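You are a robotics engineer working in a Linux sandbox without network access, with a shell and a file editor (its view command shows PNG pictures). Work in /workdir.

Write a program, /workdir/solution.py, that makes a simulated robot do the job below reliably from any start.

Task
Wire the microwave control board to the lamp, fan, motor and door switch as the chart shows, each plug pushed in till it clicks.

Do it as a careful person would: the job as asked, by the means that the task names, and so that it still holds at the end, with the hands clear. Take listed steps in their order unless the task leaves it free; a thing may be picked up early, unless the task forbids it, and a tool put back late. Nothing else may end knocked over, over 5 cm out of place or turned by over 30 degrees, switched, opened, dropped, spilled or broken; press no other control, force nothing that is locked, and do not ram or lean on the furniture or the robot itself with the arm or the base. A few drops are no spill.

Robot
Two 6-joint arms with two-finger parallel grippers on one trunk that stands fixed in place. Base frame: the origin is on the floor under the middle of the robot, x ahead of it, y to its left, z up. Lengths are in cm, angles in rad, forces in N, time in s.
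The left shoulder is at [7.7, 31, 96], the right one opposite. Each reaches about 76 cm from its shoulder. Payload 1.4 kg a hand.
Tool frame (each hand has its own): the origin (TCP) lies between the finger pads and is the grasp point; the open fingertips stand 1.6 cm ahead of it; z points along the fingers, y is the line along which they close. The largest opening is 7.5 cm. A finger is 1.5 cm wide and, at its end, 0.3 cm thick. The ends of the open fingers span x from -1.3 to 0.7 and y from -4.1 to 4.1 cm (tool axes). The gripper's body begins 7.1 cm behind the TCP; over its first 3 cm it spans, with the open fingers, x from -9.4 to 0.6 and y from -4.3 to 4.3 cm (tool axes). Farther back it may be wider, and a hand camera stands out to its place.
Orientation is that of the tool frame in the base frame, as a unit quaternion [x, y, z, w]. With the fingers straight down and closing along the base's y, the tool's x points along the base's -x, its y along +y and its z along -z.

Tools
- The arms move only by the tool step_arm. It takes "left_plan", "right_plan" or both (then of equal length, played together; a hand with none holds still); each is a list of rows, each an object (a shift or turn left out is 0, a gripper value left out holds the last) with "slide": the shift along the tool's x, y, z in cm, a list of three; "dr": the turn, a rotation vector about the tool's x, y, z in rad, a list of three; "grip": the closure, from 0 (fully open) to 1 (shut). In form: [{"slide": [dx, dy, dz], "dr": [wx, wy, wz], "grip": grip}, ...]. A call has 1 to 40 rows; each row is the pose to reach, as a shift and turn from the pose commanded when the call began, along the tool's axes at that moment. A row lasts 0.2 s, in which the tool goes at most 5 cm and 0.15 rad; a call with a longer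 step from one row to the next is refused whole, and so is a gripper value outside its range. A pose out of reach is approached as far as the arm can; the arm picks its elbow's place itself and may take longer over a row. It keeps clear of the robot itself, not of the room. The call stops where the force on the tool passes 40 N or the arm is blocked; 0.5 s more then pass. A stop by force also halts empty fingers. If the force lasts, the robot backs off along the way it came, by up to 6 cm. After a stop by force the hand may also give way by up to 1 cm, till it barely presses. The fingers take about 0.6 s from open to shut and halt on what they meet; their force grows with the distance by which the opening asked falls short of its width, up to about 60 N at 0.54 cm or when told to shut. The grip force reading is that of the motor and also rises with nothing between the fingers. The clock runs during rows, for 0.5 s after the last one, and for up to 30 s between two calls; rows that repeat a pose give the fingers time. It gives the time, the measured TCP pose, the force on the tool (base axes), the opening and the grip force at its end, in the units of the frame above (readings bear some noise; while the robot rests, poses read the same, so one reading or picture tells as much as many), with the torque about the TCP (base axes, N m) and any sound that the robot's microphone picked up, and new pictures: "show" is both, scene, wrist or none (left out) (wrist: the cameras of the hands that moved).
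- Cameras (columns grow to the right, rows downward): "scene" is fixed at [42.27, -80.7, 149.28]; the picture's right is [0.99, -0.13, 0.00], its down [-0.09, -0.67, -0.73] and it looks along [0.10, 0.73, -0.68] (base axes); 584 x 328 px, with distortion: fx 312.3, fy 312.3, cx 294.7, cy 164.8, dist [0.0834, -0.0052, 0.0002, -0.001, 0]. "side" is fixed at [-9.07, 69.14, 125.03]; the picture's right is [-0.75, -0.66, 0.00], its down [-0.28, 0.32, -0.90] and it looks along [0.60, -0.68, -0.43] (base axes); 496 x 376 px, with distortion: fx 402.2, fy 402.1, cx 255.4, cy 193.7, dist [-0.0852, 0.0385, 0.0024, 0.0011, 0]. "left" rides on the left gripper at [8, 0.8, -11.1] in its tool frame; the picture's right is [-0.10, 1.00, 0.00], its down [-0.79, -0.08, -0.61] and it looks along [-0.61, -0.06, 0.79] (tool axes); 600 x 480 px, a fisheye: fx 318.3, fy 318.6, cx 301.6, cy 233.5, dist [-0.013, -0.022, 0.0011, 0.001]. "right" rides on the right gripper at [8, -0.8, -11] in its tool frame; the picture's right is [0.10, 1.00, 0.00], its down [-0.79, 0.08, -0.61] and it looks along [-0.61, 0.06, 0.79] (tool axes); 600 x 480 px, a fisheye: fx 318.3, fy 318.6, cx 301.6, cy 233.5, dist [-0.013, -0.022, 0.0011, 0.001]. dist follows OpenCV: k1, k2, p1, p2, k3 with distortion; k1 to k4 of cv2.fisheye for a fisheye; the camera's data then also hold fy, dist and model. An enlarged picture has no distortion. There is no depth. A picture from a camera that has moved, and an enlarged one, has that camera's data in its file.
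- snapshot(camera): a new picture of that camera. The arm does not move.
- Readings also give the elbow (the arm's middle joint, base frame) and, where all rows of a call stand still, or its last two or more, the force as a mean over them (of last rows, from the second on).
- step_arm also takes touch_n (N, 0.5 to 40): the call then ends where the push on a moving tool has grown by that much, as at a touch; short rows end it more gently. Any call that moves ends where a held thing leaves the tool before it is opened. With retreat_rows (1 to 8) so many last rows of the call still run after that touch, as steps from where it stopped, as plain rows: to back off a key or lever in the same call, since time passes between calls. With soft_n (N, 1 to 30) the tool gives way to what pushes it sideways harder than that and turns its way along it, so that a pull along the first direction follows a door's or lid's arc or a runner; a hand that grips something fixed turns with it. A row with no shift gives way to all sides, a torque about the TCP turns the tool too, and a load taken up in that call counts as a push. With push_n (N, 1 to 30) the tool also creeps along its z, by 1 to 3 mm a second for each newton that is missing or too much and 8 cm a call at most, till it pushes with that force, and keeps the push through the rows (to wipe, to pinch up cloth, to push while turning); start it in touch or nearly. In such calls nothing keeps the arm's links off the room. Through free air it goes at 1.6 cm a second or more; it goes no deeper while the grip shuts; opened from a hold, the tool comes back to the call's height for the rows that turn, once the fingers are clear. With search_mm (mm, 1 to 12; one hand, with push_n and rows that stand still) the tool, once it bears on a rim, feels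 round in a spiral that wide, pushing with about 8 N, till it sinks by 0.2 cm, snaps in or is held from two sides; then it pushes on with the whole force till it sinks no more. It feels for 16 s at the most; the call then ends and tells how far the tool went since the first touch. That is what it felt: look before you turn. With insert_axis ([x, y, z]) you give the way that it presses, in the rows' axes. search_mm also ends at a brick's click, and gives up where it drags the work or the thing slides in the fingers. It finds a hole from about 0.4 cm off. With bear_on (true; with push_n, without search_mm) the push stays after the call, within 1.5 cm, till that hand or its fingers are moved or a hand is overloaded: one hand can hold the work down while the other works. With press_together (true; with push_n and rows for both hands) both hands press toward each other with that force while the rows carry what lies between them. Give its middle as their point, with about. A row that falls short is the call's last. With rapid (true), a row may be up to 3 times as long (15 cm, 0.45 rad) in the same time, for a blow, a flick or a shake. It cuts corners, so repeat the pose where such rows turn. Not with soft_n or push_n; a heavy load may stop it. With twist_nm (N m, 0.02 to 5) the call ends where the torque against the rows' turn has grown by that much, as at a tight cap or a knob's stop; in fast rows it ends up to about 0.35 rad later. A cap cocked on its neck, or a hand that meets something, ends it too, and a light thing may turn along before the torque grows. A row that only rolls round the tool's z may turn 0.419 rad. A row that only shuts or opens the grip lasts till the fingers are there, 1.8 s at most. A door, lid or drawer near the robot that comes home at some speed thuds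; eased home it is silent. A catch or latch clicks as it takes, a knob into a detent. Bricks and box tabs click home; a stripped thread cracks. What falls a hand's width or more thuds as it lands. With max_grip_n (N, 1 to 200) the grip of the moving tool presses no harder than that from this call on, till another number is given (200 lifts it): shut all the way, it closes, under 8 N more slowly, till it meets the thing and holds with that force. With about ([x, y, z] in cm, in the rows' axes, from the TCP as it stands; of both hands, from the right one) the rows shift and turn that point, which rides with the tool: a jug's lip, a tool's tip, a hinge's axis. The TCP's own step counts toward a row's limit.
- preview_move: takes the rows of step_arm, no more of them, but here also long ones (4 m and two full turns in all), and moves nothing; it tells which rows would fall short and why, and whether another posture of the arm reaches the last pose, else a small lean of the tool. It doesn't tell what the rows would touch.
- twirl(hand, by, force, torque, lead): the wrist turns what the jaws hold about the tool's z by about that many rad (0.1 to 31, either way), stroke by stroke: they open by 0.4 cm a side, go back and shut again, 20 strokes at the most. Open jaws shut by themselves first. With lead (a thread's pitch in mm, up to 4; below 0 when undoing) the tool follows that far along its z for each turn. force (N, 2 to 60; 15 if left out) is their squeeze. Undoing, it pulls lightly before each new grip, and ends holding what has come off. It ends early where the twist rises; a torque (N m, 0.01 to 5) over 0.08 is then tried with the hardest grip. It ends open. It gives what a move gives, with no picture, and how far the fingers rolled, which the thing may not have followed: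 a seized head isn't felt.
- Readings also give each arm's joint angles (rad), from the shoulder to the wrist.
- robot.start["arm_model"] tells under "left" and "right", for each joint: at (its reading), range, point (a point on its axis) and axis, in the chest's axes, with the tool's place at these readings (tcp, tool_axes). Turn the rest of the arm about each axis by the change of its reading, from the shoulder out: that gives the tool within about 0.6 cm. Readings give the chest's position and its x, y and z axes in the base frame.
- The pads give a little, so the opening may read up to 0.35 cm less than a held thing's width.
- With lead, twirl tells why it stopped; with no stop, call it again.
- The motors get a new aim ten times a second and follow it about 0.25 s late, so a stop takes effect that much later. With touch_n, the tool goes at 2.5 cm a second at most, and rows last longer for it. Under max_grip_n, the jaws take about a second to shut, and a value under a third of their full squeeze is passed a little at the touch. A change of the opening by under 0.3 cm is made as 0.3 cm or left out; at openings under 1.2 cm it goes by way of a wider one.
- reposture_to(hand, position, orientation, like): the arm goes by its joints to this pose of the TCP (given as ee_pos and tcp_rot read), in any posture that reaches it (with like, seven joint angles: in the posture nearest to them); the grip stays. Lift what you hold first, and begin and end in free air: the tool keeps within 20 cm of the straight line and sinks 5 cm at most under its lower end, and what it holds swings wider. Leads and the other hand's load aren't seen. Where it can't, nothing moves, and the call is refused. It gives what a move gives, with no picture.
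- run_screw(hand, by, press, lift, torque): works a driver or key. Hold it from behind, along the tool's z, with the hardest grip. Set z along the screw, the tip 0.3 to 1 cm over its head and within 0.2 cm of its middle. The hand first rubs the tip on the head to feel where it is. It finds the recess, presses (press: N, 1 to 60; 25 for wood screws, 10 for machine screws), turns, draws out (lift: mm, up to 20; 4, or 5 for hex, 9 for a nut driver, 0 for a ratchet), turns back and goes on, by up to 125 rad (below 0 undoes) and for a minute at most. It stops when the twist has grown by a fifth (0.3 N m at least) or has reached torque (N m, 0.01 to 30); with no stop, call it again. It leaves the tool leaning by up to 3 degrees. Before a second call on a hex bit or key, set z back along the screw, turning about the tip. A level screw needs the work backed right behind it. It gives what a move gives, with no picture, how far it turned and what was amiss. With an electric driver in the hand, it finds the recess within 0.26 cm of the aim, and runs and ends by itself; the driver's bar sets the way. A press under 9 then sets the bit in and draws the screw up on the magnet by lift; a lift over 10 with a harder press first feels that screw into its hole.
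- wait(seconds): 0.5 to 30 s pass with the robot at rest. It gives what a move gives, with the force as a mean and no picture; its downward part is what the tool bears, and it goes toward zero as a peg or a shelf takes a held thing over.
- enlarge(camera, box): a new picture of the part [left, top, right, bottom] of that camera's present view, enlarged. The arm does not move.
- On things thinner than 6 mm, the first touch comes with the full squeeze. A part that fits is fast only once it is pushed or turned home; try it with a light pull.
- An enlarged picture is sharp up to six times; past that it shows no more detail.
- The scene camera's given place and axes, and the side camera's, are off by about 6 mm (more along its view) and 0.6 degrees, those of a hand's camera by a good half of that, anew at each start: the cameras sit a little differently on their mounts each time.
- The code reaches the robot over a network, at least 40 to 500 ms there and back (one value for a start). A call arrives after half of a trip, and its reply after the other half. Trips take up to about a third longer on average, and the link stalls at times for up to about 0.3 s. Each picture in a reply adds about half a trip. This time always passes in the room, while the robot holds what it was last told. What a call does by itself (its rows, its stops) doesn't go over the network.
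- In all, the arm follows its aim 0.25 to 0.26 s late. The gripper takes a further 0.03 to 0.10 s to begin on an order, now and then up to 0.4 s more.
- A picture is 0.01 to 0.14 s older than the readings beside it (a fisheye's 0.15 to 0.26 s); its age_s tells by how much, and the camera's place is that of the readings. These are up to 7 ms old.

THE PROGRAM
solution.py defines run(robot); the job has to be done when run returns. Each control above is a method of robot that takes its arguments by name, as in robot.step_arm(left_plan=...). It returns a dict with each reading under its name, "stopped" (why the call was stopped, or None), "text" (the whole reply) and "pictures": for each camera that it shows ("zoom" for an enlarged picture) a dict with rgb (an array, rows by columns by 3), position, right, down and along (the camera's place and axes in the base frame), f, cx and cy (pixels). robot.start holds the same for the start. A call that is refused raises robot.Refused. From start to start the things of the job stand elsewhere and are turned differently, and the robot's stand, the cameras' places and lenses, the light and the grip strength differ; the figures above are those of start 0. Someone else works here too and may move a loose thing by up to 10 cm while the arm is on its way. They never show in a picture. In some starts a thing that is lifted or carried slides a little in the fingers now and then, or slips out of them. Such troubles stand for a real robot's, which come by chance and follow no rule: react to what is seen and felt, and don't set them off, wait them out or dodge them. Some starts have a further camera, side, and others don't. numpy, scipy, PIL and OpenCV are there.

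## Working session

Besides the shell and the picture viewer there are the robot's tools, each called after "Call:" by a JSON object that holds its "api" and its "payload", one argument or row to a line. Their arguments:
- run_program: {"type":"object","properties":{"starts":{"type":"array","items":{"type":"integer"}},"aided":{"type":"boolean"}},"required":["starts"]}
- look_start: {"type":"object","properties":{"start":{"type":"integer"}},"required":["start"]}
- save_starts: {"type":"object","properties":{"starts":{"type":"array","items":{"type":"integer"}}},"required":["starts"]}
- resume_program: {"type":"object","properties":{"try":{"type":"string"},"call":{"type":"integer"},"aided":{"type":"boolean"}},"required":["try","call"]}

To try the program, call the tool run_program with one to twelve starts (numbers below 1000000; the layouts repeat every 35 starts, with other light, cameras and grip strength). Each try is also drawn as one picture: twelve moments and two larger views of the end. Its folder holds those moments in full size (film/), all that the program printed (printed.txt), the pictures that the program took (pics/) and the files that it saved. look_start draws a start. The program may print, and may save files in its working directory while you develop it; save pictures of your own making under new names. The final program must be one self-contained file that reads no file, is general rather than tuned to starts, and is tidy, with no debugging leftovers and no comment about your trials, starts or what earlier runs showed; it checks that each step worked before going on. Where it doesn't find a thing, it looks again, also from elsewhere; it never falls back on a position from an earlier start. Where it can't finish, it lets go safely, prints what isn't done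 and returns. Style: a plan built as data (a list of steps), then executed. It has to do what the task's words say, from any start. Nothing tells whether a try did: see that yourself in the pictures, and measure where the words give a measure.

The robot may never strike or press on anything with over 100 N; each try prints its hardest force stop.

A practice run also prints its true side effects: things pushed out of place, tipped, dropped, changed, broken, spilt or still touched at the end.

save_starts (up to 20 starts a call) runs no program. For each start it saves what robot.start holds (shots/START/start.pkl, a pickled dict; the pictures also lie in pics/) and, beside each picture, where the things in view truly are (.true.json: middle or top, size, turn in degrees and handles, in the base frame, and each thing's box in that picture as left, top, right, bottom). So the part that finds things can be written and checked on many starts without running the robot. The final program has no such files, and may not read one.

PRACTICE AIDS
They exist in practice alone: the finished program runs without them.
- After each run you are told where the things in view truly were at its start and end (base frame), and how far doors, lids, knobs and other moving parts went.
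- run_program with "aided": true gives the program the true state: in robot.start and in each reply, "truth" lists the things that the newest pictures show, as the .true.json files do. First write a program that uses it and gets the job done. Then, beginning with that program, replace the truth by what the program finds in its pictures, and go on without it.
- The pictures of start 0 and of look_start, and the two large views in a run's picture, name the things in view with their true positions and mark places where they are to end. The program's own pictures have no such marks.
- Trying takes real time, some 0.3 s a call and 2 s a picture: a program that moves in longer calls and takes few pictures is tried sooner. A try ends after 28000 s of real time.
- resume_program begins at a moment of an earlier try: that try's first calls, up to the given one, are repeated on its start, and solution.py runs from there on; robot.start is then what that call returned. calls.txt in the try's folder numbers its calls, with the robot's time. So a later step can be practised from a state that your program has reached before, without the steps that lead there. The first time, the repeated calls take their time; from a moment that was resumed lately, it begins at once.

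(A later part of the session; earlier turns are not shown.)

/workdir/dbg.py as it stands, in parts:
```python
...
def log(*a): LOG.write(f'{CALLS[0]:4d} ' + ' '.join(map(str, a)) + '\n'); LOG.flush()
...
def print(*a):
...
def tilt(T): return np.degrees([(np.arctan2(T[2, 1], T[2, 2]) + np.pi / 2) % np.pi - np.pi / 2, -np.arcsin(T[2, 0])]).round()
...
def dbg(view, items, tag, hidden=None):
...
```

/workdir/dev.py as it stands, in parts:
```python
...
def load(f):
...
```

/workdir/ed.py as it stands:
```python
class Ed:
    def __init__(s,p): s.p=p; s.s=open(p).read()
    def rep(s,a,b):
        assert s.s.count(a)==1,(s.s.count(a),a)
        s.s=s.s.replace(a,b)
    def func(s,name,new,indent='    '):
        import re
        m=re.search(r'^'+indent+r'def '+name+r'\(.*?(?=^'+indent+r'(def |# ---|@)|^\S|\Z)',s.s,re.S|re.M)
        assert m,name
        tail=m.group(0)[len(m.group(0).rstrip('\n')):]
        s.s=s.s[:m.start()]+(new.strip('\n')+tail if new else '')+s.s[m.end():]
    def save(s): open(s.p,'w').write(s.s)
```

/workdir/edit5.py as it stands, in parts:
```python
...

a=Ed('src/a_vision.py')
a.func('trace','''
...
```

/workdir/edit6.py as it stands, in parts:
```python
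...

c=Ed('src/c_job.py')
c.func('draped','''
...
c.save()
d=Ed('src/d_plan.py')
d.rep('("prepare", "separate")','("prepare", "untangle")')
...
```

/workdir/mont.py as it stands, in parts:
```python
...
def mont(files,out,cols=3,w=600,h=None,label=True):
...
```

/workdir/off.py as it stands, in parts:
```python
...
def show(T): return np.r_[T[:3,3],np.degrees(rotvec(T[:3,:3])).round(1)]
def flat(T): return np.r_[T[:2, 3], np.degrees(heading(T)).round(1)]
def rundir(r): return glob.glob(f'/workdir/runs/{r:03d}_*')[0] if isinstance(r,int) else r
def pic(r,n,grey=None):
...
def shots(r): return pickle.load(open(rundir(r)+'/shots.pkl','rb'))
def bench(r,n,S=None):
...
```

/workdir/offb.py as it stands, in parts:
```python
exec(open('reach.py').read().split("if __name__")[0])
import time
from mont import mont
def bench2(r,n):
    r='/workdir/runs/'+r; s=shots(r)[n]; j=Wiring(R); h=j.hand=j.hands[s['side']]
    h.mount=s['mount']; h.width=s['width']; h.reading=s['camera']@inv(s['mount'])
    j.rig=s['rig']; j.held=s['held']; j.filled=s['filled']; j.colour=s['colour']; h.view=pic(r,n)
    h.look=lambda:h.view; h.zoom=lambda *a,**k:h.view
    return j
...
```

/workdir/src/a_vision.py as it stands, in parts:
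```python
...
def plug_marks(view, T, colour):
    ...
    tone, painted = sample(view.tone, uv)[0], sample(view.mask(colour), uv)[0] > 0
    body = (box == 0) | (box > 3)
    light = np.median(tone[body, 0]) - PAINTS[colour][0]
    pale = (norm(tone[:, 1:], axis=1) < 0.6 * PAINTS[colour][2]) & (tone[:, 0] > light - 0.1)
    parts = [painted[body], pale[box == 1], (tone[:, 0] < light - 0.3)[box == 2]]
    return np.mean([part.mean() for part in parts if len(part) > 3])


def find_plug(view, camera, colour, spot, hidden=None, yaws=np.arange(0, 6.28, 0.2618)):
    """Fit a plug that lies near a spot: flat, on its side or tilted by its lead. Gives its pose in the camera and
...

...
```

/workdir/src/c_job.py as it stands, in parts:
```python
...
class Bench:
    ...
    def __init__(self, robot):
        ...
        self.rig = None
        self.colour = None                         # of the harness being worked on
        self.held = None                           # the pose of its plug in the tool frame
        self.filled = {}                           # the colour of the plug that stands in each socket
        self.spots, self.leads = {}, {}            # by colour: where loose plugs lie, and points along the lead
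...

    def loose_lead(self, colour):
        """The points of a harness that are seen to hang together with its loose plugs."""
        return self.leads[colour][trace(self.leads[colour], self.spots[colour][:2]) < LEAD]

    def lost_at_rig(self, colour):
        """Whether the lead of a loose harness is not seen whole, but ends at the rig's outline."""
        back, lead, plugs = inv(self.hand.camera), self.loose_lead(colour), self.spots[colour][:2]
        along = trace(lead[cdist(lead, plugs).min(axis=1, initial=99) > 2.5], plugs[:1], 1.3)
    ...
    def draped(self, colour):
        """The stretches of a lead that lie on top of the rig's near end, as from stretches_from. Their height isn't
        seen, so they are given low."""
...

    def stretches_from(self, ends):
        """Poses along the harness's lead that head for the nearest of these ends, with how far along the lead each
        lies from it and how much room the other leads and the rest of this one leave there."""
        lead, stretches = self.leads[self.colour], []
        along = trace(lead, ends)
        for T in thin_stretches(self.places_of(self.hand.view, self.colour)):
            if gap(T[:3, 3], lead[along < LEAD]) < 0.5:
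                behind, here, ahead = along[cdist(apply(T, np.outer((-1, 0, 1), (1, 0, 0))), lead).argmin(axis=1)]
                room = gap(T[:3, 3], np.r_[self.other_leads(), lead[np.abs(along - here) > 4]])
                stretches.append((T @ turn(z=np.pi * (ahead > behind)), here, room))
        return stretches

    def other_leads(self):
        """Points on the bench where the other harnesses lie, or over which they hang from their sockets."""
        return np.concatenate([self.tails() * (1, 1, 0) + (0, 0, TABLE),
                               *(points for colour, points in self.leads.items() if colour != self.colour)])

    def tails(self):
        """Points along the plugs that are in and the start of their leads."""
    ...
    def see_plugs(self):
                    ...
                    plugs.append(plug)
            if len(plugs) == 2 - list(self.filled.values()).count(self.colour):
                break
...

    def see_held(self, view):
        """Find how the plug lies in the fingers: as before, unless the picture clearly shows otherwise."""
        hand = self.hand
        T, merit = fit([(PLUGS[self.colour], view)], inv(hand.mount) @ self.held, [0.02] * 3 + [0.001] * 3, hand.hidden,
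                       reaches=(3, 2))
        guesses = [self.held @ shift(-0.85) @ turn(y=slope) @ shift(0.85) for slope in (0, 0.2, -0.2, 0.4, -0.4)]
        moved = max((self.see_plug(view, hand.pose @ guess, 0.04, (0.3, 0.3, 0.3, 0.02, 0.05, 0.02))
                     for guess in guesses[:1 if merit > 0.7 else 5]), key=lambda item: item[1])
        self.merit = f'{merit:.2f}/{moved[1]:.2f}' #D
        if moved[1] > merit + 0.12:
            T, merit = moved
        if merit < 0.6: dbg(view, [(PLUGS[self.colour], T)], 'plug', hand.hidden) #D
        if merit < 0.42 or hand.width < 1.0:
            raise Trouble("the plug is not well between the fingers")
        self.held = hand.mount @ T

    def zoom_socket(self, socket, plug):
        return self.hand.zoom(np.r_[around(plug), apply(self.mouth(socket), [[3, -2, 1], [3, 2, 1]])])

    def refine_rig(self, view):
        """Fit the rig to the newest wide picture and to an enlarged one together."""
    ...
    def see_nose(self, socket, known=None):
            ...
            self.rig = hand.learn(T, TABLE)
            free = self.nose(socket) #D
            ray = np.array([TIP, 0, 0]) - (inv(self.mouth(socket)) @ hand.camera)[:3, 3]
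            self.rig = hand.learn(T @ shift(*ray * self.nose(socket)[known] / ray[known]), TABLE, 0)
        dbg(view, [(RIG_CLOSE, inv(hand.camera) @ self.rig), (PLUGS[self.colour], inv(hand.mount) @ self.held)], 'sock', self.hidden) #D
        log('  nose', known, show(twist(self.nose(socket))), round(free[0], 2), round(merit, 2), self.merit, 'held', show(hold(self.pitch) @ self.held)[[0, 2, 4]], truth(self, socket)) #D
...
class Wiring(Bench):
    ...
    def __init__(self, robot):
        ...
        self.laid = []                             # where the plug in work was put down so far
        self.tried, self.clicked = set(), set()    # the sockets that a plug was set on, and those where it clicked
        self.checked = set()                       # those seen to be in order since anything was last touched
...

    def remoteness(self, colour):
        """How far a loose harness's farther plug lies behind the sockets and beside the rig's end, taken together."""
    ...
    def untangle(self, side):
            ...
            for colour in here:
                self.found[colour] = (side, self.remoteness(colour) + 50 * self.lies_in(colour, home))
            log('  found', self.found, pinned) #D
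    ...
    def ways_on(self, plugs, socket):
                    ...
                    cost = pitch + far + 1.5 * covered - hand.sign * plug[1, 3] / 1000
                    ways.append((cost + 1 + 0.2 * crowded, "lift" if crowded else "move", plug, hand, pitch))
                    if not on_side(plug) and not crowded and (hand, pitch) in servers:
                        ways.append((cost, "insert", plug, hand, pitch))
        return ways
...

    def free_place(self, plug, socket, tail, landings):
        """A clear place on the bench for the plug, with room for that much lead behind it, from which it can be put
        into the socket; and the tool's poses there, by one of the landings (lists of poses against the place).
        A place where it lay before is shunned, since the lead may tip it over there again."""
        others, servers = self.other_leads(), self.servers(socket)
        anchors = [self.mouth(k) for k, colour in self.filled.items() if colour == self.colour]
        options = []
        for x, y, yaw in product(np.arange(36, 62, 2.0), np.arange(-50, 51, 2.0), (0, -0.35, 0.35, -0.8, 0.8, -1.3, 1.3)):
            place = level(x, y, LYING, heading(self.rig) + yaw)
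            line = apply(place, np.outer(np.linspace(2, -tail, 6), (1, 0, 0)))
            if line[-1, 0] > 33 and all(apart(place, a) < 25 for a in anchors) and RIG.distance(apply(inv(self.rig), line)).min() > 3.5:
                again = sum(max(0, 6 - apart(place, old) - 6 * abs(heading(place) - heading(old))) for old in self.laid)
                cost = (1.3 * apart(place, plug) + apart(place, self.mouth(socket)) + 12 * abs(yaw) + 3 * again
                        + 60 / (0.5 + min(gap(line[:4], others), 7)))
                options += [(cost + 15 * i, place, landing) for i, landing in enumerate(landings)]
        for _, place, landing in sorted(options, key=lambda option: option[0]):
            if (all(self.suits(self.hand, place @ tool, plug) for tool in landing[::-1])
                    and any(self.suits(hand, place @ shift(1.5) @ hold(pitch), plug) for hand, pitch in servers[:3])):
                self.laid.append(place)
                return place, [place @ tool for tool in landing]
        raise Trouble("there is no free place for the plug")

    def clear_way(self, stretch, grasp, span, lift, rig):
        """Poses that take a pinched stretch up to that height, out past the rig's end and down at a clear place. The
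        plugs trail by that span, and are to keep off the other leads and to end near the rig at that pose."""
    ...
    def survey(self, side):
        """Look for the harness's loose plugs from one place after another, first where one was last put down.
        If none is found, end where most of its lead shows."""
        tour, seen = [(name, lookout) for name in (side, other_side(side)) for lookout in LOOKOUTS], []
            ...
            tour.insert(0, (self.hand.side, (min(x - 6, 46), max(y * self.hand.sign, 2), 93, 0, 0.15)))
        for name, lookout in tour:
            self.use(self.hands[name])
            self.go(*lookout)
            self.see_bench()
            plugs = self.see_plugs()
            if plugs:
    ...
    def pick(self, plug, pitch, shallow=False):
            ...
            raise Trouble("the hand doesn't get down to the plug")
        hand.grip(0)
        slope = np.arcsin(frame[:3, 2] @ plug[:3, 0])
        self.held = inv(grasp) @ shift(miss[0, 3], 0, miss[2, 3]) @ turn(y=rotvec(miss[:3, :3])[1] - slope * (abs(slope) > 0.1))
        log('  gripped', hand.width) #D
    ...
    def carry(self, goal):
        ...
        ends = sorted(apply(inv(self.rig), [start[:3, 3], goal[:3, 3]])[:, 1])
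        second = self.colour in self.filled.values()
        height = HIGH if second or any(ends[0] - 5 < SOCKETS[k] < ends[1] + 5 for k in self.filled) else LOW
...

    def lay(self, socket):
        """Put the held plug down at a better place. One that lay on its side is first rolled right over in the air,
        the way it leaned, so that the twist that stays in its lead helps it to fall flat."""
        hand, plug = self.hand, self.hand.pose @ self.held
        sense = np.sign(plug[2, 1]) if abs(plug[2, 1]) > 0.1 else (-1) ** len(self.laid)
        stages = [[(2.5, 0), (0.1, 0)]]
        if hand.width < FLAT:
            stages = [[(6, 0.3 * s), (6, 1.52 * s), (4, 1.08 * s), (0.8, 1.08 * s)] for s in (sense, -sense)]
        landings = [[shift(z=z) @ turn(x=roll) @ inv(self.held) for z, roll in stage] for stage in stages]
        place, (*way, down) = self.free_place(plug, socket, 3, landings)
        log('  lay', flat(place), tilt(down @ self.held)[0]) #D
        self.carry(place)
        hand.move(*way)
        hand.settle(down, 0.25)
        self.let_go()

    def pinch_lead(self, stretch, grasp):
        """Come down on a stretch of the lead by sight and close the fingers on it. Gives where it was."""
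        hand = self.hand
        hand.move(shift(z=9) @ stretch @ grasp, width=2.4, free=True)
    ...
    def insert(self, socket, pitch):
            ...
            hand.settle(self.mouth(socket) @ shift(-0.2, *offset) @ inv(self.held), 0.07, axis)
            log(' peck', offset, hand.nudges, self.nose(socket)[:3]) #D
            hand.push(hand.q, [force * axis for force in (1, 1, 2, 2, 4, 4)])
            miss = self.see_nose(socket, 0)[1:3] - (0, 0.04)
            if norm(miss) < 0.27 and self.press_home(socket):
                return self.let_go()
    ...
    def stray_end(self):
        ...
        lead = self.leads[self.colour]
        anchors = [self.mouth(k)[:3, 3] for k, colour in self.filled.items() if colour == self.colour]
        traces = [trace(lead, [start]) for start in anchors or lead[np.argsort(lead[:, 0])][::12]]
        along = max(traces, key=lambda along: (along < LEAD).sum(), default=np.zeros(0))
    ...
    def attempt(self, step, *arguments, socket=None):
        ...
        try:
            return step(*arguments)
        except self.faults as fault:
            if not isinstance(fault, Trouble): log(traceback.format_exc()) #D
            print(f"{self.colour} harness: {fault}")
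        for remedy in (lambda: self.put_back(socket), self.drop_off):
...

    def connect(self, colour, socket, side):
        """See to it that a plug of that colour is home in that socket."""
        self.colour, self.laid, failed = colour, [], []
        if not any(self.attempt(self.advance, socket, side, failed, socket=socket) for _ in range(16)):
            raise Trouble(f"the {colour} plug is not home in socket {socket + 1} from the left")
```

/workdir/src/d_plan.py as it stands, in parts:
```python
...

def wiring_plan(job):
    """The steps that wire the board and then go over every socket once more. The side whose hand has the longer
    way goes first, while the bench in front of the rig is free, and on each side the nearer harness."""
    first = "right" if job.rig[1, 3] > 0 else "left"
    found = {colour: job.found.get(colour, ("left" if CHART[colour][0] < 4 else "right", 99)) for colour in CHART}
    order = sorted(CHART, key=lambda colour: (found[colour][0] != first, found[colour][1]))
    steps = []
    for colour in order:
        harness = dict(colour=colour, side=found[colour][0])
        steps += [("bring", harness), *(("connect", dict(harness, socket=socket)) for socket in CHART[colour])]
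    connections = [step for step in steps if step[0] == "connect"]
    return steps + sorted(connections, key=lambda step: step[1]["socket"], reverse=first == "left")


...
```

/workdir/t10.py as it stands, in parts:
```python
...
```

```bash
cd /workdir; cat > edit7.py <<'E'
from ed import Ed
c=Ed('src/c_job.py')
c.rep('''    def loose_lead(self, colour):
        """The points of a harness that are seen to hang together with its loose plugs."""
        return self.leads[colour][trace(self.leads[colour], self.spots[colour][:2]) < LEAD]
''','''    def ends(self, colour):
        """Where the plugs of a loose harness lie."""
        spots = self.spots[colour][:2]
        return spots[norm(spots - spots[:1], axis=1) < 25]

    def loose_lead(self, colour):
        """The points of a harness that are seen to hang together with its loose plugs."""
        return self.leads[colour][trace(self.leads[colour], self.ends(colour)) < LEAD]
''')
c.s=c.s.replace('self.loose_lead(colour), self.spots[colour][:2]','self.loose_lead(colour), self.ends(colour)')
for k in ('a','b','self.colour'): c.s=c.s.replace(f'self.spots[{k}][:2]',f'self.ends({k})')
c.func('remoteness','''
    def remoteness(self, colour, socket):
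        """How far a loose harness's farther plug lies behind a socket and beside it, taken together."""
        return np.abs(apply(inv(self.mouth(socket)), self.ends(colour))[:, :2]).sum(axis=1).max()

    def handy(self, colour):
        """Whether the hand at work could take both plugs of a loose harness as they lie."""
        x, y, _ = self.ends(colour).mean(axis=0) - self.loose_lead(colour).mean(axis=0)
        plugs = [level(*spot, np.arctan2(y, x)) for spot in self.ends(colour)]
        return all(any(self.suits(self.hand, plug @ hold(pitch), plug) for pitch in PITCHES[:3]) for plug in plugs)
''')
c.rep('self.remoteness(colour) + 50','self.remoteness(colour, 0 if side == "left" else 7) + 50')
c.func('bring','''
    def bring(self, colour, socket, side):
        """Draw a harness near that lies out of the way or far from its first socket, or lift it off the rig."""
        self.colour, farthest = colour, 40
        for _ in range(2):
            if colour not in self.overlook(side):
                return
            log('  remote', colour, round(self.remoteness(colour, socket), 1), self.lies_in(colour, self.rig), self.handy(colour)) #D
            if self.lies_in(colour, self.rig):
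                self.attempt(self.hoist, self.rig, 14)
            elif self.remoteness(colour, socket) > farthest or not self.handy(colour):
                self.attempt(self.hoist, self.rig, 4)
            else:
                return
            farthest += 5
''')
c.func('stretches_from','''
    def stretches_from(self, ends):
        """Poses along the harness's lead that head for the nearest of these ends, with how far along the lead each
        lies from it and how much room the other leads and the rest of this one leave there. None lies near an end
        that is plugged in."""
        lead, stretches = self.leads[self.colour], []
        along, free = trace(lead, ends), trace(lead, [anchor[:3, 3] for anchor in self.anchors()], 1.3) > 11
        for T in thin_stretches(self.places_of(self.hand.view, self.colour)):
            if gap(T[:3, 3], lead[(along < LEAD) & free]) < 0.5:
                behind, here, ahead = along[cdist(apply(T, np.outer((-1, 0, 1), (1, 0, 0))), lead).argmin(axis=1)]
                room = gap(T[:3, 3], np.r_[self.other_leads(), lead[np.abs(along - here) > 4]])
                stretches.append((T @ turn(z=np.pi * (ahead > behind)), here, room))
        return stretches

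    def anchors(self):
        """The mouths of the sockets that the harness is plugged into."""
        return [self.mouth(socket) for socket, colour in self.filled.items() if colour == self.colour]
''')
c.rep('if len(plugs) == 2 - list(self.filled.values()).count(self.colour):','if len(plugs) == 2 - len(self.anchors()):')
c.rep('second = self.colour in self.filled.values()','second = bool(self.anchors())')
c.rep('''        anchors = [self.mouth(k)[:3, 3] for k, colour in self.filled.items() if colour == self.colour]
        traces''','''        anchors = [anchor[:3, 3] for anchor in self.anchors()]
        traces''')
c.func('free_place','''
    def free_place(self, plug, socket, tail, landings):
        """A clear place on the bench for the plug, with room for that much lead behind it, from which it can be put
        into the socket; and the tool's poses there, by one of the landings (lists of poses against the place).
        A place where it lay before is shunned, since the lead may tip it over there again."""
        others, servers, anchors, options = self.other_leads(), self.servers(socket), self.anchors(), []
        for x, y, yaw in product(np.arange(36, 62, 2.0), np.arange(-50, 51, 2.0), (0, -0.35, 0.35, -0.8, 0.8, -1.3, 1.3)):
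            place = level(x, y, LYING, heading(self.rig) + yaw)
            line = apply(place, np.outer(np.linspace(2, -tail, 6), (1, 0, 0)))
            off_rig = RIG.distance(apply(inv(self.rig), line)).min()
            if line[-1, 0] > 33 and off_rig > 3.5 and all(apart(place, anchor) < 25 for anchor in anchors):
                again = sum(max(0, 6 - apart(place, old) - 6 * abs(heading(place) - heading(old))) for old in self.laid)
                cost = (1.3 * apart(place, plug) + apart(place, self.mouth(socket)) + 12 * abs(yaw) + 3 * again
                        + 60 / (0.5 + min(gap(line[:4], others), 7)) + 2 * max(0, 7 - off_rig)
                        + sum(2 * max(0, 15 - apart(place, anchor)) for anchor in anchors))
                options += [(cost + 25 * i, place, [place @ tool for tool in landing]) for i, landing in enumerate(landings)]
        for _, place, tools in sorted(options, key=lambda option: option[0]):
            if (all(apart(tool, anchor) < LEAD - tail - 7 for tool in tools for anchor in anchors)
                    and all(self.suits(self.hand, tool, plug) for tool in tools[::-1])
                    and any(self.suits(hand, place @ shift(1.5) @ hold(pitch), plug) for hand, pitch in servers[:3])):
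                self.laid.append(place)
                return place, tools
        raise Trouble("there is no free place for the plug")
''')
c.func('lay','''
    def lay(self, socket):
        """Put the held plug down at a better place, going forward so that its lead comes to lie behind it. One that
        lay on its side is swung down in an arc, to either side by turns, which rolls it over with its lead."""
        hand, stages = self.hand, [[shift(-5, 0, 5), shift(-2, 0, 2), shift(z=0.1)]]
        if hand.width < FLAT:
            sense = (-1) ** len(self.laid)
            stages = [[shift(0, 8 * s, 12) @ turn(y=0.4),
                       *(shift(0, 8 * s * (1 - np.sin(a)), 0.8 + 8 * np.cos(a)) @ turn(x=s * min(a, 1.08)) for a in (0, 0.5, 1, np.pi / 2))]
                      for s in (sense, -sense)]
        place, (first, *way, down) = self.free_place(hand.pose @ self.held, socket, 3,
                                                     [[T @ inv(self.held) for T in stage] for stage in stages])
        log('  lay', flat(place), tilt(down @ self.held)[0]) #D
        self.carry(first @ self.held)
        hand.move(*way, down, stride=2.0)
        hand.settle(down, 0.25)
        self.let_go()
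        self.setbacks = 0
''')
c.rep('''                    ways.append((cost + 1 + 0.2 * crowded, "lift" if crowded else "move", plug, hand, pitch))
                    if not on_side(plug) and not crowded and (hand, pitch) in servers:
                        ways.append((cost, "insert", plug, hand, pitch))''','''                    ways.append((cost + 1 + 0.2 * crowded, "lift" if crowded else "move", plug, hand, pitch))
                    if not on_side(plug) and (hand, pitch) in servers:
                        ways.append((cost + 0.8 * crowded, "insert", plug, hand, pitch))''')
c.rep('''        """Look for the harness's loose plugs from one place after another, first where one was last put down.
        If none is found, end where most of its lead shows."""''','''        """Look for the harness's loose plugs from one place after another, first where one was last put down, but
        after a setback from elsewhere. If none is found, end where most of its lead shows."""''')
c.rep('''        for name, lookout in tour:
            self.use(self.hands[name])
            self.go(*lookout)
            self.see_bench()
            plugs''','''        tour = tour[self.setbacks % 5:] + tour[:self.setbacks % 5]
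        for name, lookout in tour:
            self.use(self.hands[name])
            self.go(*lookout)
            self.see_bench()
            plugs''')
c.rep('''        self.tried, self.clicked''','''        self.setbacks = 0                          # how many steps have failed in a row
        self.tried, self.clicked''')
c.rep('''        try:
            return step(*arguments)
        except self.faults as fault:
''','''        try:
            result, self.setbacks = step(*arguments), 0
            return result
        except self.faults as fault:
            self.setbacks += 1
''')
c.func('connect','''
    def connect(self, colour, socket, side):
        """See to it that a plug of that colour is home in that socket."""
        self.colour, self.laid, self.setbacks, failed = colour, [], 0, []
        if socket not in self.checked:
            if not any(self.attempt(self.advance, socket, side, failed, socket=socket) for _ in range(12)):
                raise Trouble(f"the {colour} plug is not home in socket {socket + 1} from the left")
            self.checked.add(socket)
''')
c.rep('''        hand = self.hand
        hand.relax()
        hand.grip(min(''','''        hand = self.hand
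        self.checked.clear()
        hand.relax()
        hand.grip(min(''')
c.rep('''            free = self.nose(socket) #D
''','''            free = self.nose(socket) #D
            if abs(self.nose(socket)[known]) > 0.8:
                return self.see_nose(socket)
''')
c.rep('''            log(' peck', offset, hand.nudges, self.nose(socket)[:3]) #D
''','''            log(' peck', offset, hand.nudges, self.nose(socket)[:3]) #D
            if norm(self.nose(socket)[1:3] - offset) > 0.6:
                raise Trouble("the plug can't be brought before the hole")
''')
c.save()
a=Ed('src/a_vision.py')
a.rep('''    body = (box == 0) | (box > 3)
''','''    body = (box == 0) | (box > 3)
    if body.sum() < 4:
        return 0.0
''')
a.save()
d=Ed('src/d_plan.py')
d.func('wiring_plan','''
def wiring_plan(job):
    """The steps that wire the board and then go over the sockets, again if anything had to be touched. The side whose
    hand has the longer way goes first, while the bench in front of the rig is free, and on each side the nearer harness."""
    first = "right" if job.rig[1, 3] > 0 else "left"
    found = {colour: job.found.get(colour, ("left" if CHART[colour][0] < 4 else "right", 99)) for colour in CHART}
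    steps = []
    for colour in sorted(CHART, key=lambda colour: (found[colour][0] != first, found[colour][1])):
        plugs = [dict(colour=colour, socket=socket, side=found[colour][0]) for socket in CHART[colour]]
        steps += [("bring", plugs[0]), ("connect", plugs[0]), ("connect", plugs[1])]
    connections = [step for step in steps if step[0] == "connect"]
    return steps + 3 * sorted(connections, key=lambda step: step[1]["socket"], reverse=first == "left")
''',indent='')
d.save()
E
python3 edit7.py; python3 names.py; for a in 73:317 84:64 94:275 104:430 92:346 94:424; do r=${a%:*}; n=${a#*:}; echo "## $a"; awk -v n=$n '$1>=n-24 && $1<=n+8' runs/029_start$r/log.txt | grep -v '  rig' | cut -c1-200 | sed -E 's/ +/ /g' | tail -12; done
```

```text
unused local ball in block
unused local middle in block
unused local half in block
unused local T in misses
unused local image in best_pose
unused local roll in find_plug
unused local slope in find_plug
unused local count in find_rig
unused local x in find_rig
unused local y in find_rig
unused local grip in play
unused local origin in play
unused local robot in __init__
unused local view in uppermost
unused local merit in refine_rig
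unused local finger in hand_balls
unused local own in suits
unused local hands in servers
unused local wanted in pinch_for
unused local cost in free_place
unused local swing in clear_way
unused local end in clear_way
unused local place in lay
unused local along in hoist
attrs undefined set()
used once run
long lines [1214, 1223, 1324, 1412, 1448] lines 1600
## 73:317
 297 socket 0 0.78 0.02 painted 1.0 merit 0.82 0.79 TRUE [0.78 0.02 0.04]
 297 ==== connect {'colour': 'yellow', 'side': 'left', 'socket': 3} 442 cpu 24 16:33:55
 300 spot [50.07 46.17 74.66] 1.0 [50.36 46.38 74.58 -0.5 -0.3 29.3 ]
 300 take insert left [50.32 46.35 29.3 ] [-1. -0.] 0.44
 303 down 4 [50.27 45.94 29.2 ] [1. 1.] miss [-0.31 -0.21 -3.94 0.1 0.1 -0.2 ] 1.0 0
 305 down 1.2 [50.22 45.69 29. ] [1. 1.] miss [-0.22 -0.19 -1.3 0. 0.1 -0. ] 1.0 0
 311 down 0 [50.21 45.68 29.1 ] [1. 1.] miss [ 0.05 0.04 0.1 -0.1 -0.3 -0.2 ] 1.0 4
 312 gripped 1.4
 314 held [ 0.07 -0.02 0.11 -0. -0.2 -0. ] 1.4 0.90/0.91
 317 nose None [ -4.08 -0.85 2.6 1.1 -29.9 -0.6 ] -4.08 0.87 0.23/0.90 held [ 0.22 -0.48 -30.3 ] TRUE [-4.06 -0.8 1.94]
 317 !! yellow harness: the plug has slid in the fingers
 318 lay [36. 6. 1.9] 0.0
## 84:64
 45 ==== connect {'colour': 'green', 'side': 'right', 'socket': 7} 64 cpu 6 16:20:46
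 48 spot [ 56.53 -24.93 74.66] 0.97 [ 56.59 -24.91 74.86 -1.3 1.1 5.3 ]
 49 spot [ 57.06 -29.76 74.66] 0.98 [ 56.98 -29.72 74.87 -0.2 1.4 5.1 ]
 49 take insert right [ 56.76 -24.84 5.3 ] [-1. 1.] 0.44
 52 down 4 [ 56.49 -24.9 5. ] [-1. 1.] miss [-0.34 -0.08 -4.02 -0. 0.1 -0.5 ] 1.0 0
 54 down 1.2 [ 56.44 -24.91 5. ] [-0. 1.] miss [-0.07 -0.12 -1.42 -0.2 0.3 -0.1 ] 0.99 0
 58 down 0 [ 56.43 -24.88 4.7 ] [-1. 1.] miss [-0.07 0.06 0.01 0.2 0.3 -0.1 ] 1.0 2
 59 gripped 1.36
 61 held [-0.08 -0.44 -0.79 -0.2 24. -1.6 ] 1.36 0.33/0.87
 64 nose None [-4.57 0.25 1.08 -0.4 0. 0.3 ] -4.57 0.76 0.82/0.65 held [-0.09 -0.81 24. ] TRUE [-5.03 0.35 1.84]
 64 !! green harness: the plug has slid in the fingers
 65 lay [ 44. -20. 6.7] 0.0
## 94:275
 254 ==== connect {'colour': 'blue', 'side': 'left', 'socket': 1} 382 cpu 23 16:32:43
 257 spot [54.86 43.55 74.66] 1.0 [55.14 43.74 74.79 -0.3 3. 27.1 ]
 258 spot [51.77 51.17 74.66] 0.89 [52.24 51.4 74.69 0.1 -0.6 29.8 ]
 258 take insert left [55.25 43.78 27.1 ] [0. 3.] 0.44
 261 down 4 [54.63 43.95 27.5 ] [1. 4.] miss [-0.58 0.42 -3.81 0. 0. 0.5 ] 0.99 0
 263 down 1.2 [54.56 43.96 27.6 ] [1. 4.] miss [-0.12 -0.03 -1.29 -0.2 -0. 0.1 ] 0.99 0
 269 down 0 [54.69 43.95 27.6 ] [1. 3.] miss [ 0.07 -0.12 0.06 -0. 0.2 -0. ] 0.99 4
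 270 gripped 1.41
 272 held [ 0.04 -0.05 -0.53 -0.9 23.2 0.2 ] 1.41 0.52/0.91
 275 nose None [-4.36 -0.53 0.8 -0.2 -0.2 -0.6 ] -4.36 0.54 0.75/0.73 held [ 0.02 -0.57 23.2 ] TRUE [-4.68 -0.4 1.54]
 275 !! blue harness: the plug has slid in the fingers
 276 lay [38. 16. -0.4] 0.0
## 104:430
 413 nose None [-0.05 3.2 -1.35 0. 0. 0.2 ] -0.05 0.74 0.97/0.96 held [0.36 0.18 2.7 ] TRUE [-0.51 3.28 -0.96]
 419 peck [0. 0.] 4 [ 0.26 3.18 -1.42]
 421 nose 0 [-0. 7.81 -1.33 0. -2.9 0.5 ] 1.95 0.5 0.77/0.79 held [0.37 0.17 2.7 ] TRUE [ 2.15 6.63 -1.76]
 429 peck [-0.3 0.3] 4 [-0.77 4.83 -1.78]
 430 ** step_arm stopped in row 4 (left hand): the force on the tool passed its limit at 40 N (the readings are from after the stop); the commanded pose is now the measured one 
 432 nose 0 [ 0. 7.51 -2.16 2.5 -0.2 1.5 ] 2.44 0.43 0.93/0.93 held [0.38 0.17 2.7 ] TRUE [ 2.5 6.09 -2.76]
## 92:346
 322 nose None [-4.33 -0.14 0.53 -1.3 -0.5 -0. ] -4.33 0.75 0.94/1.00 held [0.03 0.16 0.4 ] TRUE [-4.22 -0.2 0.64]
 325 nose None [-1.52 0.15 0.13 -1.5 0.3 1.4 ] -1.52 0.75 0.61/0.94 held [-0.31 0.3 1. ] TRUE [-1.32 0.05 0.14]
 332 nose None [-0.01 -0.21 -0.75 -0.1 9.6 -0.9 ] -0.01 0.75 0.55/0.95 held [ 0.03 -0.2 11.4 ] TRUE [-0.12 -0.23 -0.06]
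 338 peck [0. 0.] 4 [-0.23 0.05 0.03]
 340 nose 0 [-0. 0.05 -0.09 -0.1 0.5 -0.1 ] 0.28 0.83 0.93/0.93 held [ 0.03 -0.2 11.4 ] TRUE [-0.02 -0.03 0.34]
 341 pulse 25 [ 0.1 -0.2 0. ] [ 0.34 -0.07 -0.48 -0.2 0.7 -0.2 ]
 342 nose 2 [-3.65 -0.19 -0. -0.2 1.3 -0.6 ] 0.52 0.72 0.93/0.93 held [ 0.03 -0.19 11.4 ] TRUE [ 0.18 -0.03 -0.26]
 346 ** step_arm stopped in row 1 (right hand): the force on the tool passed its limit at 40 N (the readings are from after the stop); the commanded pose is now the measured one 
 351 ** step_arm stopped in row 1 (right hand): the force on the tool passed its limit at 40 N (the readings are from after the stop); the commanded pose is now the measured one 
 352 peck [-0.03 0.07] 4 [-3.8 -0.1 -0.66]
## 94:424
 402 nose None [-1.53 -0.18 -0.29 0.3 -0.8 -0.4 ] -1.53 0.69 0.88/0.87 held [-0.21 0.06 3. ] TRUE [-1.48 -0.1 -0.26]
 407 nose None [-0.26 0.01 -0.18 -0.2 -0.1 -0.6 ] -0.26 0.74 0.99/1.00 held [-0.21 0.07 3. ] TRUE [-0.38 0. -0.06]
 413 peck [0. 0.] 4 [-0.24 -0.07 0.04]
 415 nose 0 [-0. -0.01 0.31 -0.4 -0.5 0.2 ] 0.14 0.8 0.89/0.92 held [-0.22 0.06 3. ] TRUE [0.02 0. 0.34]
 421 peck [ 0.01 -0.14] 3 [-0.23 0. -0.19]
 423 nose 0 [ 0. 0.07 0.01 0.1 -0.1 0.1 ] 0.15 0.77 1.00/1.00 held [-0.22 0.07 3. ] TRUE [0.02 0.1 0.04]
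 424 ** step_arm stopped in row 5 (left hand): the force on the tool passed its limit at 40 N (the readings are from after the stop); the commanded pose is now the measured one heard: snap
 425 pulse 25 [-0.1 0.1 -0. ] [ 0.62 -0.06 -0.05 -0.1 -0.6 0.1 ]
 431 socket 0 0.73 -0.02 painted 1.0 merit 0.81 0.76 TRUE [0.72 0. 0.04]
 431 ==== connect {'colour': 'yellow', 'side': 'left', 'socket': 3} 614 cpu 39 16:38:33
```

```bash
cd /workdir; python3 pv.py 029_start92 4 450 d322 d325 d332 d340
```

```text
(no output)
```

View /workdir/m.png

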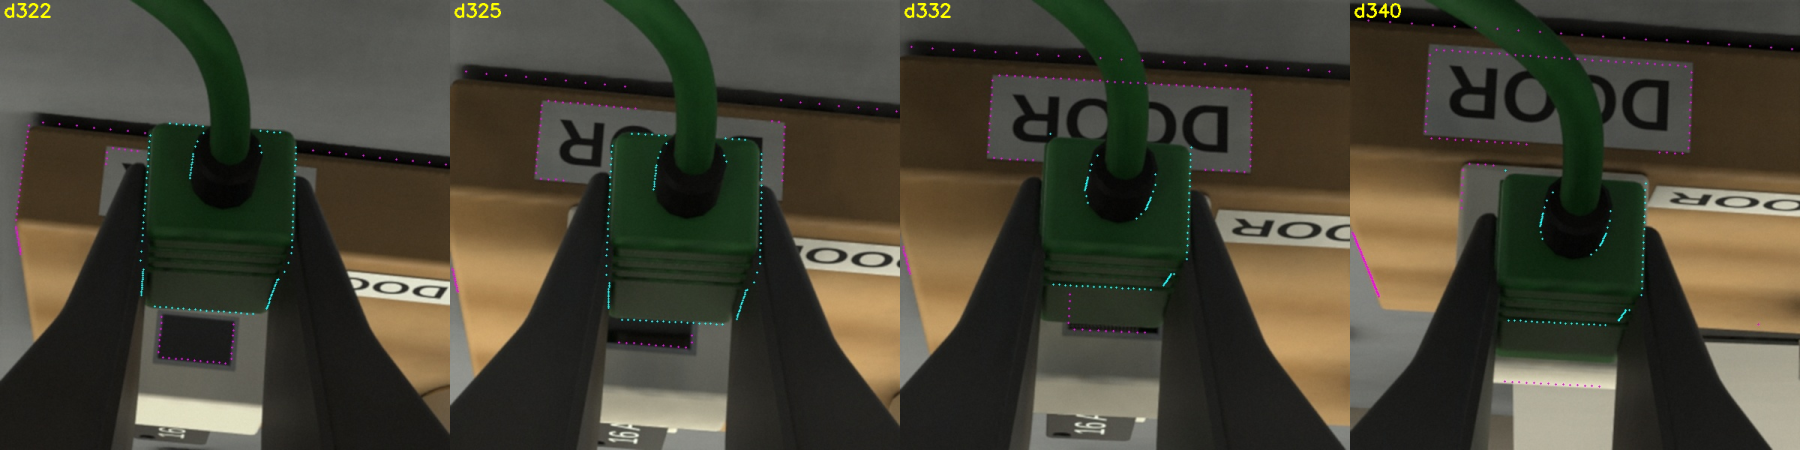

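```bash
cd /workdir; cat > t12.py <<'E'
exec(open('off.py').read())
GRID=np.stack(np.meshgrid(-1.6,np.arange(-0.6,0.61,0.025),np.arange(-0.3,1.3,0.025)),axis=-1)[:,0]
def skin(view,T):
    p=sample(view.tone[...,0].copy(),view.project(apply(T,GRID)))
    p=cv2.GaussianBlur(p,(0,0),1)-cv2.GaussianBlur(p,(0,0),4)
    return unit(p.ravel())
rows=[]
for r in sys.argv[1:]:
    r='/workdir/runs/'+r; S=shots(r); prev=None
    for l in open(r+'/log.txt'):
        w=l.split()
        if len(w)>1 and w[1]=='gripped': prev=None
        if len(w)>1 and w[1] in('held','nose'):
            n=int(w[0]); j,v=bench(r,n); m=re.search(r'(\d\.\d\d)/(\d\.\d\d)',l); a,b=float(m[1]),float(m[2])
            T=inv(j.hand.mount)@j.held
            if prev is not None:
                ncc=skin(prev,T)@skin(v,T)
                rows.append((ncc,a,b))
                if ncc<0.85 or b>a+0.12: print(r[-7:],n,j.colour,round(ncc,2),a,b,'MOVED' if b>a+.12 else '',l[l.index('held'):].split(']')[0])
            prev=v
R=np.array(rows); print(len(R),np.percentile(R[:,0],[1,5,10,25,50]))
E
python3 t12.py 029_start92 029_start73 029_start84 029_start85 029_start75 029_start104 029_start95 2>&1 | sed -E 's/ +/ /g'
```

```text
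start92 54 yellow 0.98 0.81 0.97 MOVED held [-0.02 0.19 1.9 
start92 258 blue 0.84 0.99 1.0 held [0.12 0.11 0.4 
start92 325 green 0.95 0.61 0.94 MOVED held [-0.31 0.3 1. 
start92 332 green 0.95 0.55 0.95 MOVED held [ 0.03 -0.2 11.4 
start92 356 green 0.27 0.84 0.84 held [ 0.03 -0.21 11.4 
start92 426 green 0.67 0.63 0.9 MOVED held [-0.05 -0.23 8.7 
start73 99 red 0.79 0.99 0.99 held [0.07 0.16 1.6 
start73 138 red 0.77 0.79 0.79 held [ 0.1 0.09 -0. 
start73 317 yellow -0.1 0.23 0.9 MOVED held [ 0.22 -0.48 -30.3 
start84 64 green 0.85 0.82 0.65 held [-0.09 -0.81 24. 
start84 96 green 0.83 0.75 0.8 held [ 0.3 0.13 -1.9 
start84 109 green 0.7 0.54 0.67 MOVED held [ 0.41 0.24 -10. 
start84 201 red 0.36 0.54 0.8 MOVED held [ 0.17 0.49 -12.8 
start84 224 red 0.84 0.82 0.62 held [ 0.18 -0.09 0.3 
start84 300 blue 0.79 0.93 0.93 held [ 0.04 0.06 -0.1 
start84 611 yellow 0.8 0.74 0.94 MOVED held [ 0.53 -0.53 -2.4 
start84 624 yellow 0.28 0.77 0.91 MOVED held [ 0.4 -0.46 1.1 
start85 121 green 0.84 0.89 0.9 held [-0.03 0.04 0.1 
start85 264 red 0.98 0.8 0.95 MOVED held [ 0.31 -0.11 -3.8 
start85 267 red 0.99 0.73 0.99 MOVED held [ 0.02 0.05 -1. 
start85 407 red 0.73 0.85 0.87 held [ 0.22 -0.14 -0.6 
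start85 573 blue 0.76 0.96 0.96 held [ 0.05 -0.07 -0.3 
start75 103 green 0.98 0.76 0.96 MOVED held [-0.07 0.26 2.1 
start75 212 red 0.97 0.78 0.96 MOVED held [-0.04 0.27 2.8 
start75 263 red 0.68 0.88 0.89 held [-0.22 -0.05 1.2 
tart104 36 green 0.84 1.0 1.0 held [0.05 0.18 0.3 
tart104 90 green 0.98 0.78 0.96 MOVED held [-0.1 0.11 2.4 
tart104 167 red 0.83 0.83 0.91 held [ 0.08 -0.07 0.1 
tart104 252 blue 0.74 0.84 0.82 held [-0.17 0.08 1.2 
tart104 397 yellow 0.81 0.99 1.0 held [0.36 0.18 2.7 
tart104 513 yellow 0.96 0.86 1.0 MOVED held [ 0.29 -0.14 -0.4 
tart104 517 yellow 0.97 0.81 1.0 MOVED held [ 0.06 -0.01 1.6 
start95 112 green 0.98 0.66 0.95 MOVED held [-0.07 -0.09 2.6 
start95 149 red 0.27 0.73 0.73 held [-0.02 0.23 1.5 
start95 156 red 0.41 1.0 1.0 held [-0.02 0.23 1.5 
start95 195 red 0.61 0.96 1.0 held [-0.06 0.16 1.9 
start95 210 red 0.98 0.85 0.98 MOVED held [-0.14 0.21 1.8 
start95 237 yellow 0.94 0.81 0.97 MOVED held [ 0.04 -0.02 1.3 
start95 443 blue 0.66 0.53 1.0 MOVED held [ 0.13 -0.07 3.6 
274 [0.28 0.77 0.88 0.95 0.97]
```

```bash
cd /workdir; cat > edit8.py <<'E'
from ed import Ed
c=Ed('src/c_job.py')
c.func('see_held','''
    def see_held(self, view):
        """Find how the plug lies in the fingers: as before, unless the picture clearly shows otherwise."""
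        hand, before = self.hand, self.skin
        T, self.skin = inv(hand.mount) @ self.held, plug_skin(view, inv(hand.mount) @ self.held)
        self.merit = 'same' #D
        if np.sum(before * self.skin) > 0.85:
            return
        T, merit = fit([(PLUGS[self.colour], view)], T, [0.02] * 3 + [0.001] * 3, hand.hidden, reaches=(3, 2))
        guesses = [self.held @ shift(-0.85) @ turn(y=slope) @ shift(0.85) for slope in (0, 0.2, -0.2, 0.4, -0.4)]
        moved = max((self.see_plug(view, hand.pose @ guess, 0.04, (0.3, 0.3, 0.3, 0.02, 0.05, 0.02))
                     for guess in guesses[:1 if merit > 0.7 else 5]), key=lambda item: item[1])
        self.merit = f'{merit:.2f}/{moved[1]:.2f}' #D
        if moved[1] > merit + 0.12:
            T, merit = moved
        if merit < 0.6: dbg(view, [(PLUGS[self.colour], T)], 'plug', hand.hidden) #D
        if merit < 0.42 or hand.width < 1.0:
            raise Trouble("the plug is not well between the fingers")
        self.held, self.skin = hand.mount @ T, plug_skin(view, T) * (merit > 0.85)
''')
c.rep('''        self.filled = {}       ''','''        self.skin = 0                              # how that plug looked when its pose was last known well
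        self.filled = {}       ''')
c.rep('''        hand.grip(0)
        slope = np.arcsin(frame''','''        hand.grip(0)
        self.skin = 0
        slope = np.arcsin(frame''')
c.save()
a=Ed('src/a_vision.py')
a.rep('''def find_plug(view''','''def plug_skin(view, T):
    """The fine pattern on the back of a plug at T in the camera, as a unit vector."""
    grid = np.stack(np.meshgrid(-1.6, np.arange(-0.6, 0.61, 0.025), np.arange(-0.3, 1.3, 0.025)), axis=-1)[:, 0]
    light = sample(view.tone, view.project(apply(T, grid)))[..., 0]
    return unit((cv2.GaussianBlur(light, (0, 0), 1) - cv2.GaussianBlur(light, (0, 0), 4)).ravel())


def find_plug(view''')
a.save()
E
python3 edit8.py
cat > t13.py <<'E'
# offline dry run of untangle's / bring's choices on saved overview pictures
exec(open("offb.py").read())
def log(*a): print('   ',*a)
ims=[]
for a in sys.argv[1:]:
    r,n,col,lift=a.split(':'); j=bench2(r,int(n)); j.see_bench(); j.colour=col
    im=cv2.resize(j.hand.view.rgb[:,:,::-1],None,fx=2,fy=2)
    t=time.time()
    print('##',a,flat(j.rig),j.ends(col)[:,:2].round().tolist(),'handy',j.handy(col),'in',j.lies_in(col,j.rig))
    hand,stretch,grasp,along=j.pinch_for(j.draped(col) or j.stretches_from(j.ends(col)),LEAD/2)
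    way=j.clear_way(stretch,grasp,LEAD/2-1.3,int(lift),j.rig)
    print(flat(stretch),show(grasp@inv(pinch(0)))[3:],round(along,1),[flat(T).round().tolist() for T in way],round(time.time()-t,1))
    W=np.array([T[:3,3] for T in way]); W=np.concatenate([np.linspace(a,b,6) for a,b in zip(W,W[1:])])
    tr=trailed(j.ends(col).mean(axis=0)[:2],W,17.2)
    mark(j,im,W*(1,1,0)+(0,0,74),(255,0,255),3); mark(j,im,tr,(255,255,0),3); mark(j,im,stretch[:3,3],(0,0,0),5); mark(j,im,np.linspace(W[-1],tr[-1],30),(255,255,255),2)
    ims.append(im[60:620,150:1050])
mont(ims,'m.png',3,620)
E
for r in 034_start23 034_start16 034_start24 034_start30 034_start32 034_start13 033_start7; do echo $r $(python3 -c "
import pickle,numpy as np
S=pickle.load(open('/workdir/runs/$r/shots.pkl','rb'))
print([(k,s['side'][0]) for k,s in S.items() if s['camera'][2,3]>110][:8])"); done
```

```text
034_start23 [(7, 'r'), (15, 'l'), (16, 'l'), (18, 'l'), (19, 'l'), (20, 'l'), (37, 'l'), (38, 'l')]
034_start16 [(7, 'r'), (15, 'l'), (17, 'l'), (19, 'l'), (22, 'r'), (24, 'r'), (25, 'r'), (43, 'r')]
034_start24 [(7, 'r'), (15, 'l'), (17, 'l'), (19, 'l'), (20, 'l'), (36, 'l'), (37, 'l'), (53, 'l')]
034_start30 [(9, 'r'), (17, 'l'), (19, 'l'), (21, 'l'), (24, 'r'), (26, 'r'), (27, 'r'), (45, 'r')]
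034_start32 [(7, 'r'), (8, 'r'), (16, 'l'), (18, 'l'), (20, 'l'), (21, 'l'), (39, 'l'), (40, 'l')]
034_start13 [(9, 'r'), (10, 'r'), (18, 'l'), (20, 'l'), (22, 'l'), (25, 'r'), (26, 'r'), (54, 'r')]
033_start7 [(7, 'r'), (15, 'l'), (17, 'l'), (19, 'l'), (20, 'l'), (21, 'l'), (22, 'l')]
```

```bash
cd /workdir; python3 t13.py 034_start23:15:yellow:14 034_start23:15:blue:4 034_start23:7:red:4 034_start16:7:green:10 034_start16:15:blue:4 034_start24:15:blue:10 034_start24:7:green:10 034_start30:9:red:10 034_start13:9:red:10 2>&1 | tail -40
```

```text
<string>:1090: RuntimeWarning: Mean of empty slice.
numpy/_core/_methods.py:136: RuntimeWarning: invalid value encountered in divide
  ret = um.true_divide(
## 034_start23:15:yellow:14 [53.61 -3.55 -3.1 ] [[64.0, 20.0]] handy True in True
[  50.93   21.93 -163.1 ] [ 13.5  -0.  179.5] 18.5 [[54.0, 21.0, -163.0], [55.0, 25.0, -168.0], [45.0, 32.0, 176.0], [34.0, 40.0, 170.0]] 0.3
## 034_start23:15:blue:4 [53.61 -3.55 -3.1 ] [] handy True in False
Traceback (most recent call last):
  File "/workdir/t13.py", line 10, in <module>
    hand,stretch,grasp,along=j.pinch_for(j.draped(col) or j.stretches_from(j.ends(col)),LEAD/2)
                             ~~~~~~~~~~~^^^^^^^^^^^^^^^^^^^^^^^^^^^^^^^^^^^^^^^^^^^^^^^^^^^^^^^
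  File "<string>", line 1189, in pinch_for
Trouble: the lead is out of reach
```

View /workdir/m.png

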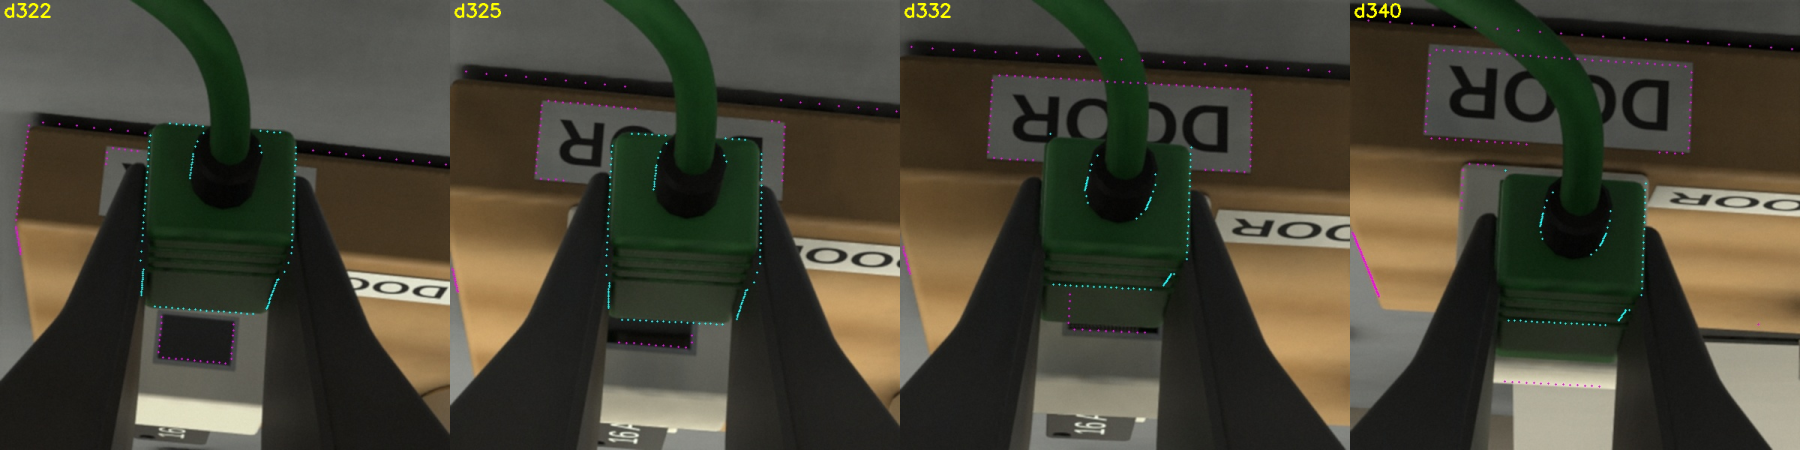

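```bash
cd /workdir; grep -n 'rig' runs/034_start23/log.txt | head -5; python3 t10.py 034_start23:15 034_start23:7 2>&1 | tail
```

```text
1:   3 right mount [  8.1   -0.74 -11.11] [  7.92  -0.7  -11.01]
2:   5   rig [53.84 -1.82  0.1 ] 0.0 0.74 [1.3  3.93] -0.62
3:   7   rig [53.61 -3.12  0.  ] 0.62 0.62 [1.36 3.61] -0.46
4:   7   found {'green': ('right', 14.248166373851234), 'red': ('right', 25.38425937928299)} {'right': 2.4074148900101022} {'right': 0}
6:  13   rig [54.23 -3.98 -3.2 ] 0.77 0.77 [-0.83  0.4 ] -0.08
## 034_start23:15 left [53.61 -3.55 -3.1 ] {'yellow': (1, 68, 65, False), 'blue': (0, 0, 0, False), 'green': (0, 0, 0, False), 'red': (0, 0, 0, False)}
## 034_start23:7 right [53.84 -1.82  0.1 ] {'yellow': (0, 0, 0, False), 'blue': (0, 0, 0, False), 'green': (0, 0, 0, False), 'red': (0, 0, 0, False)}
```

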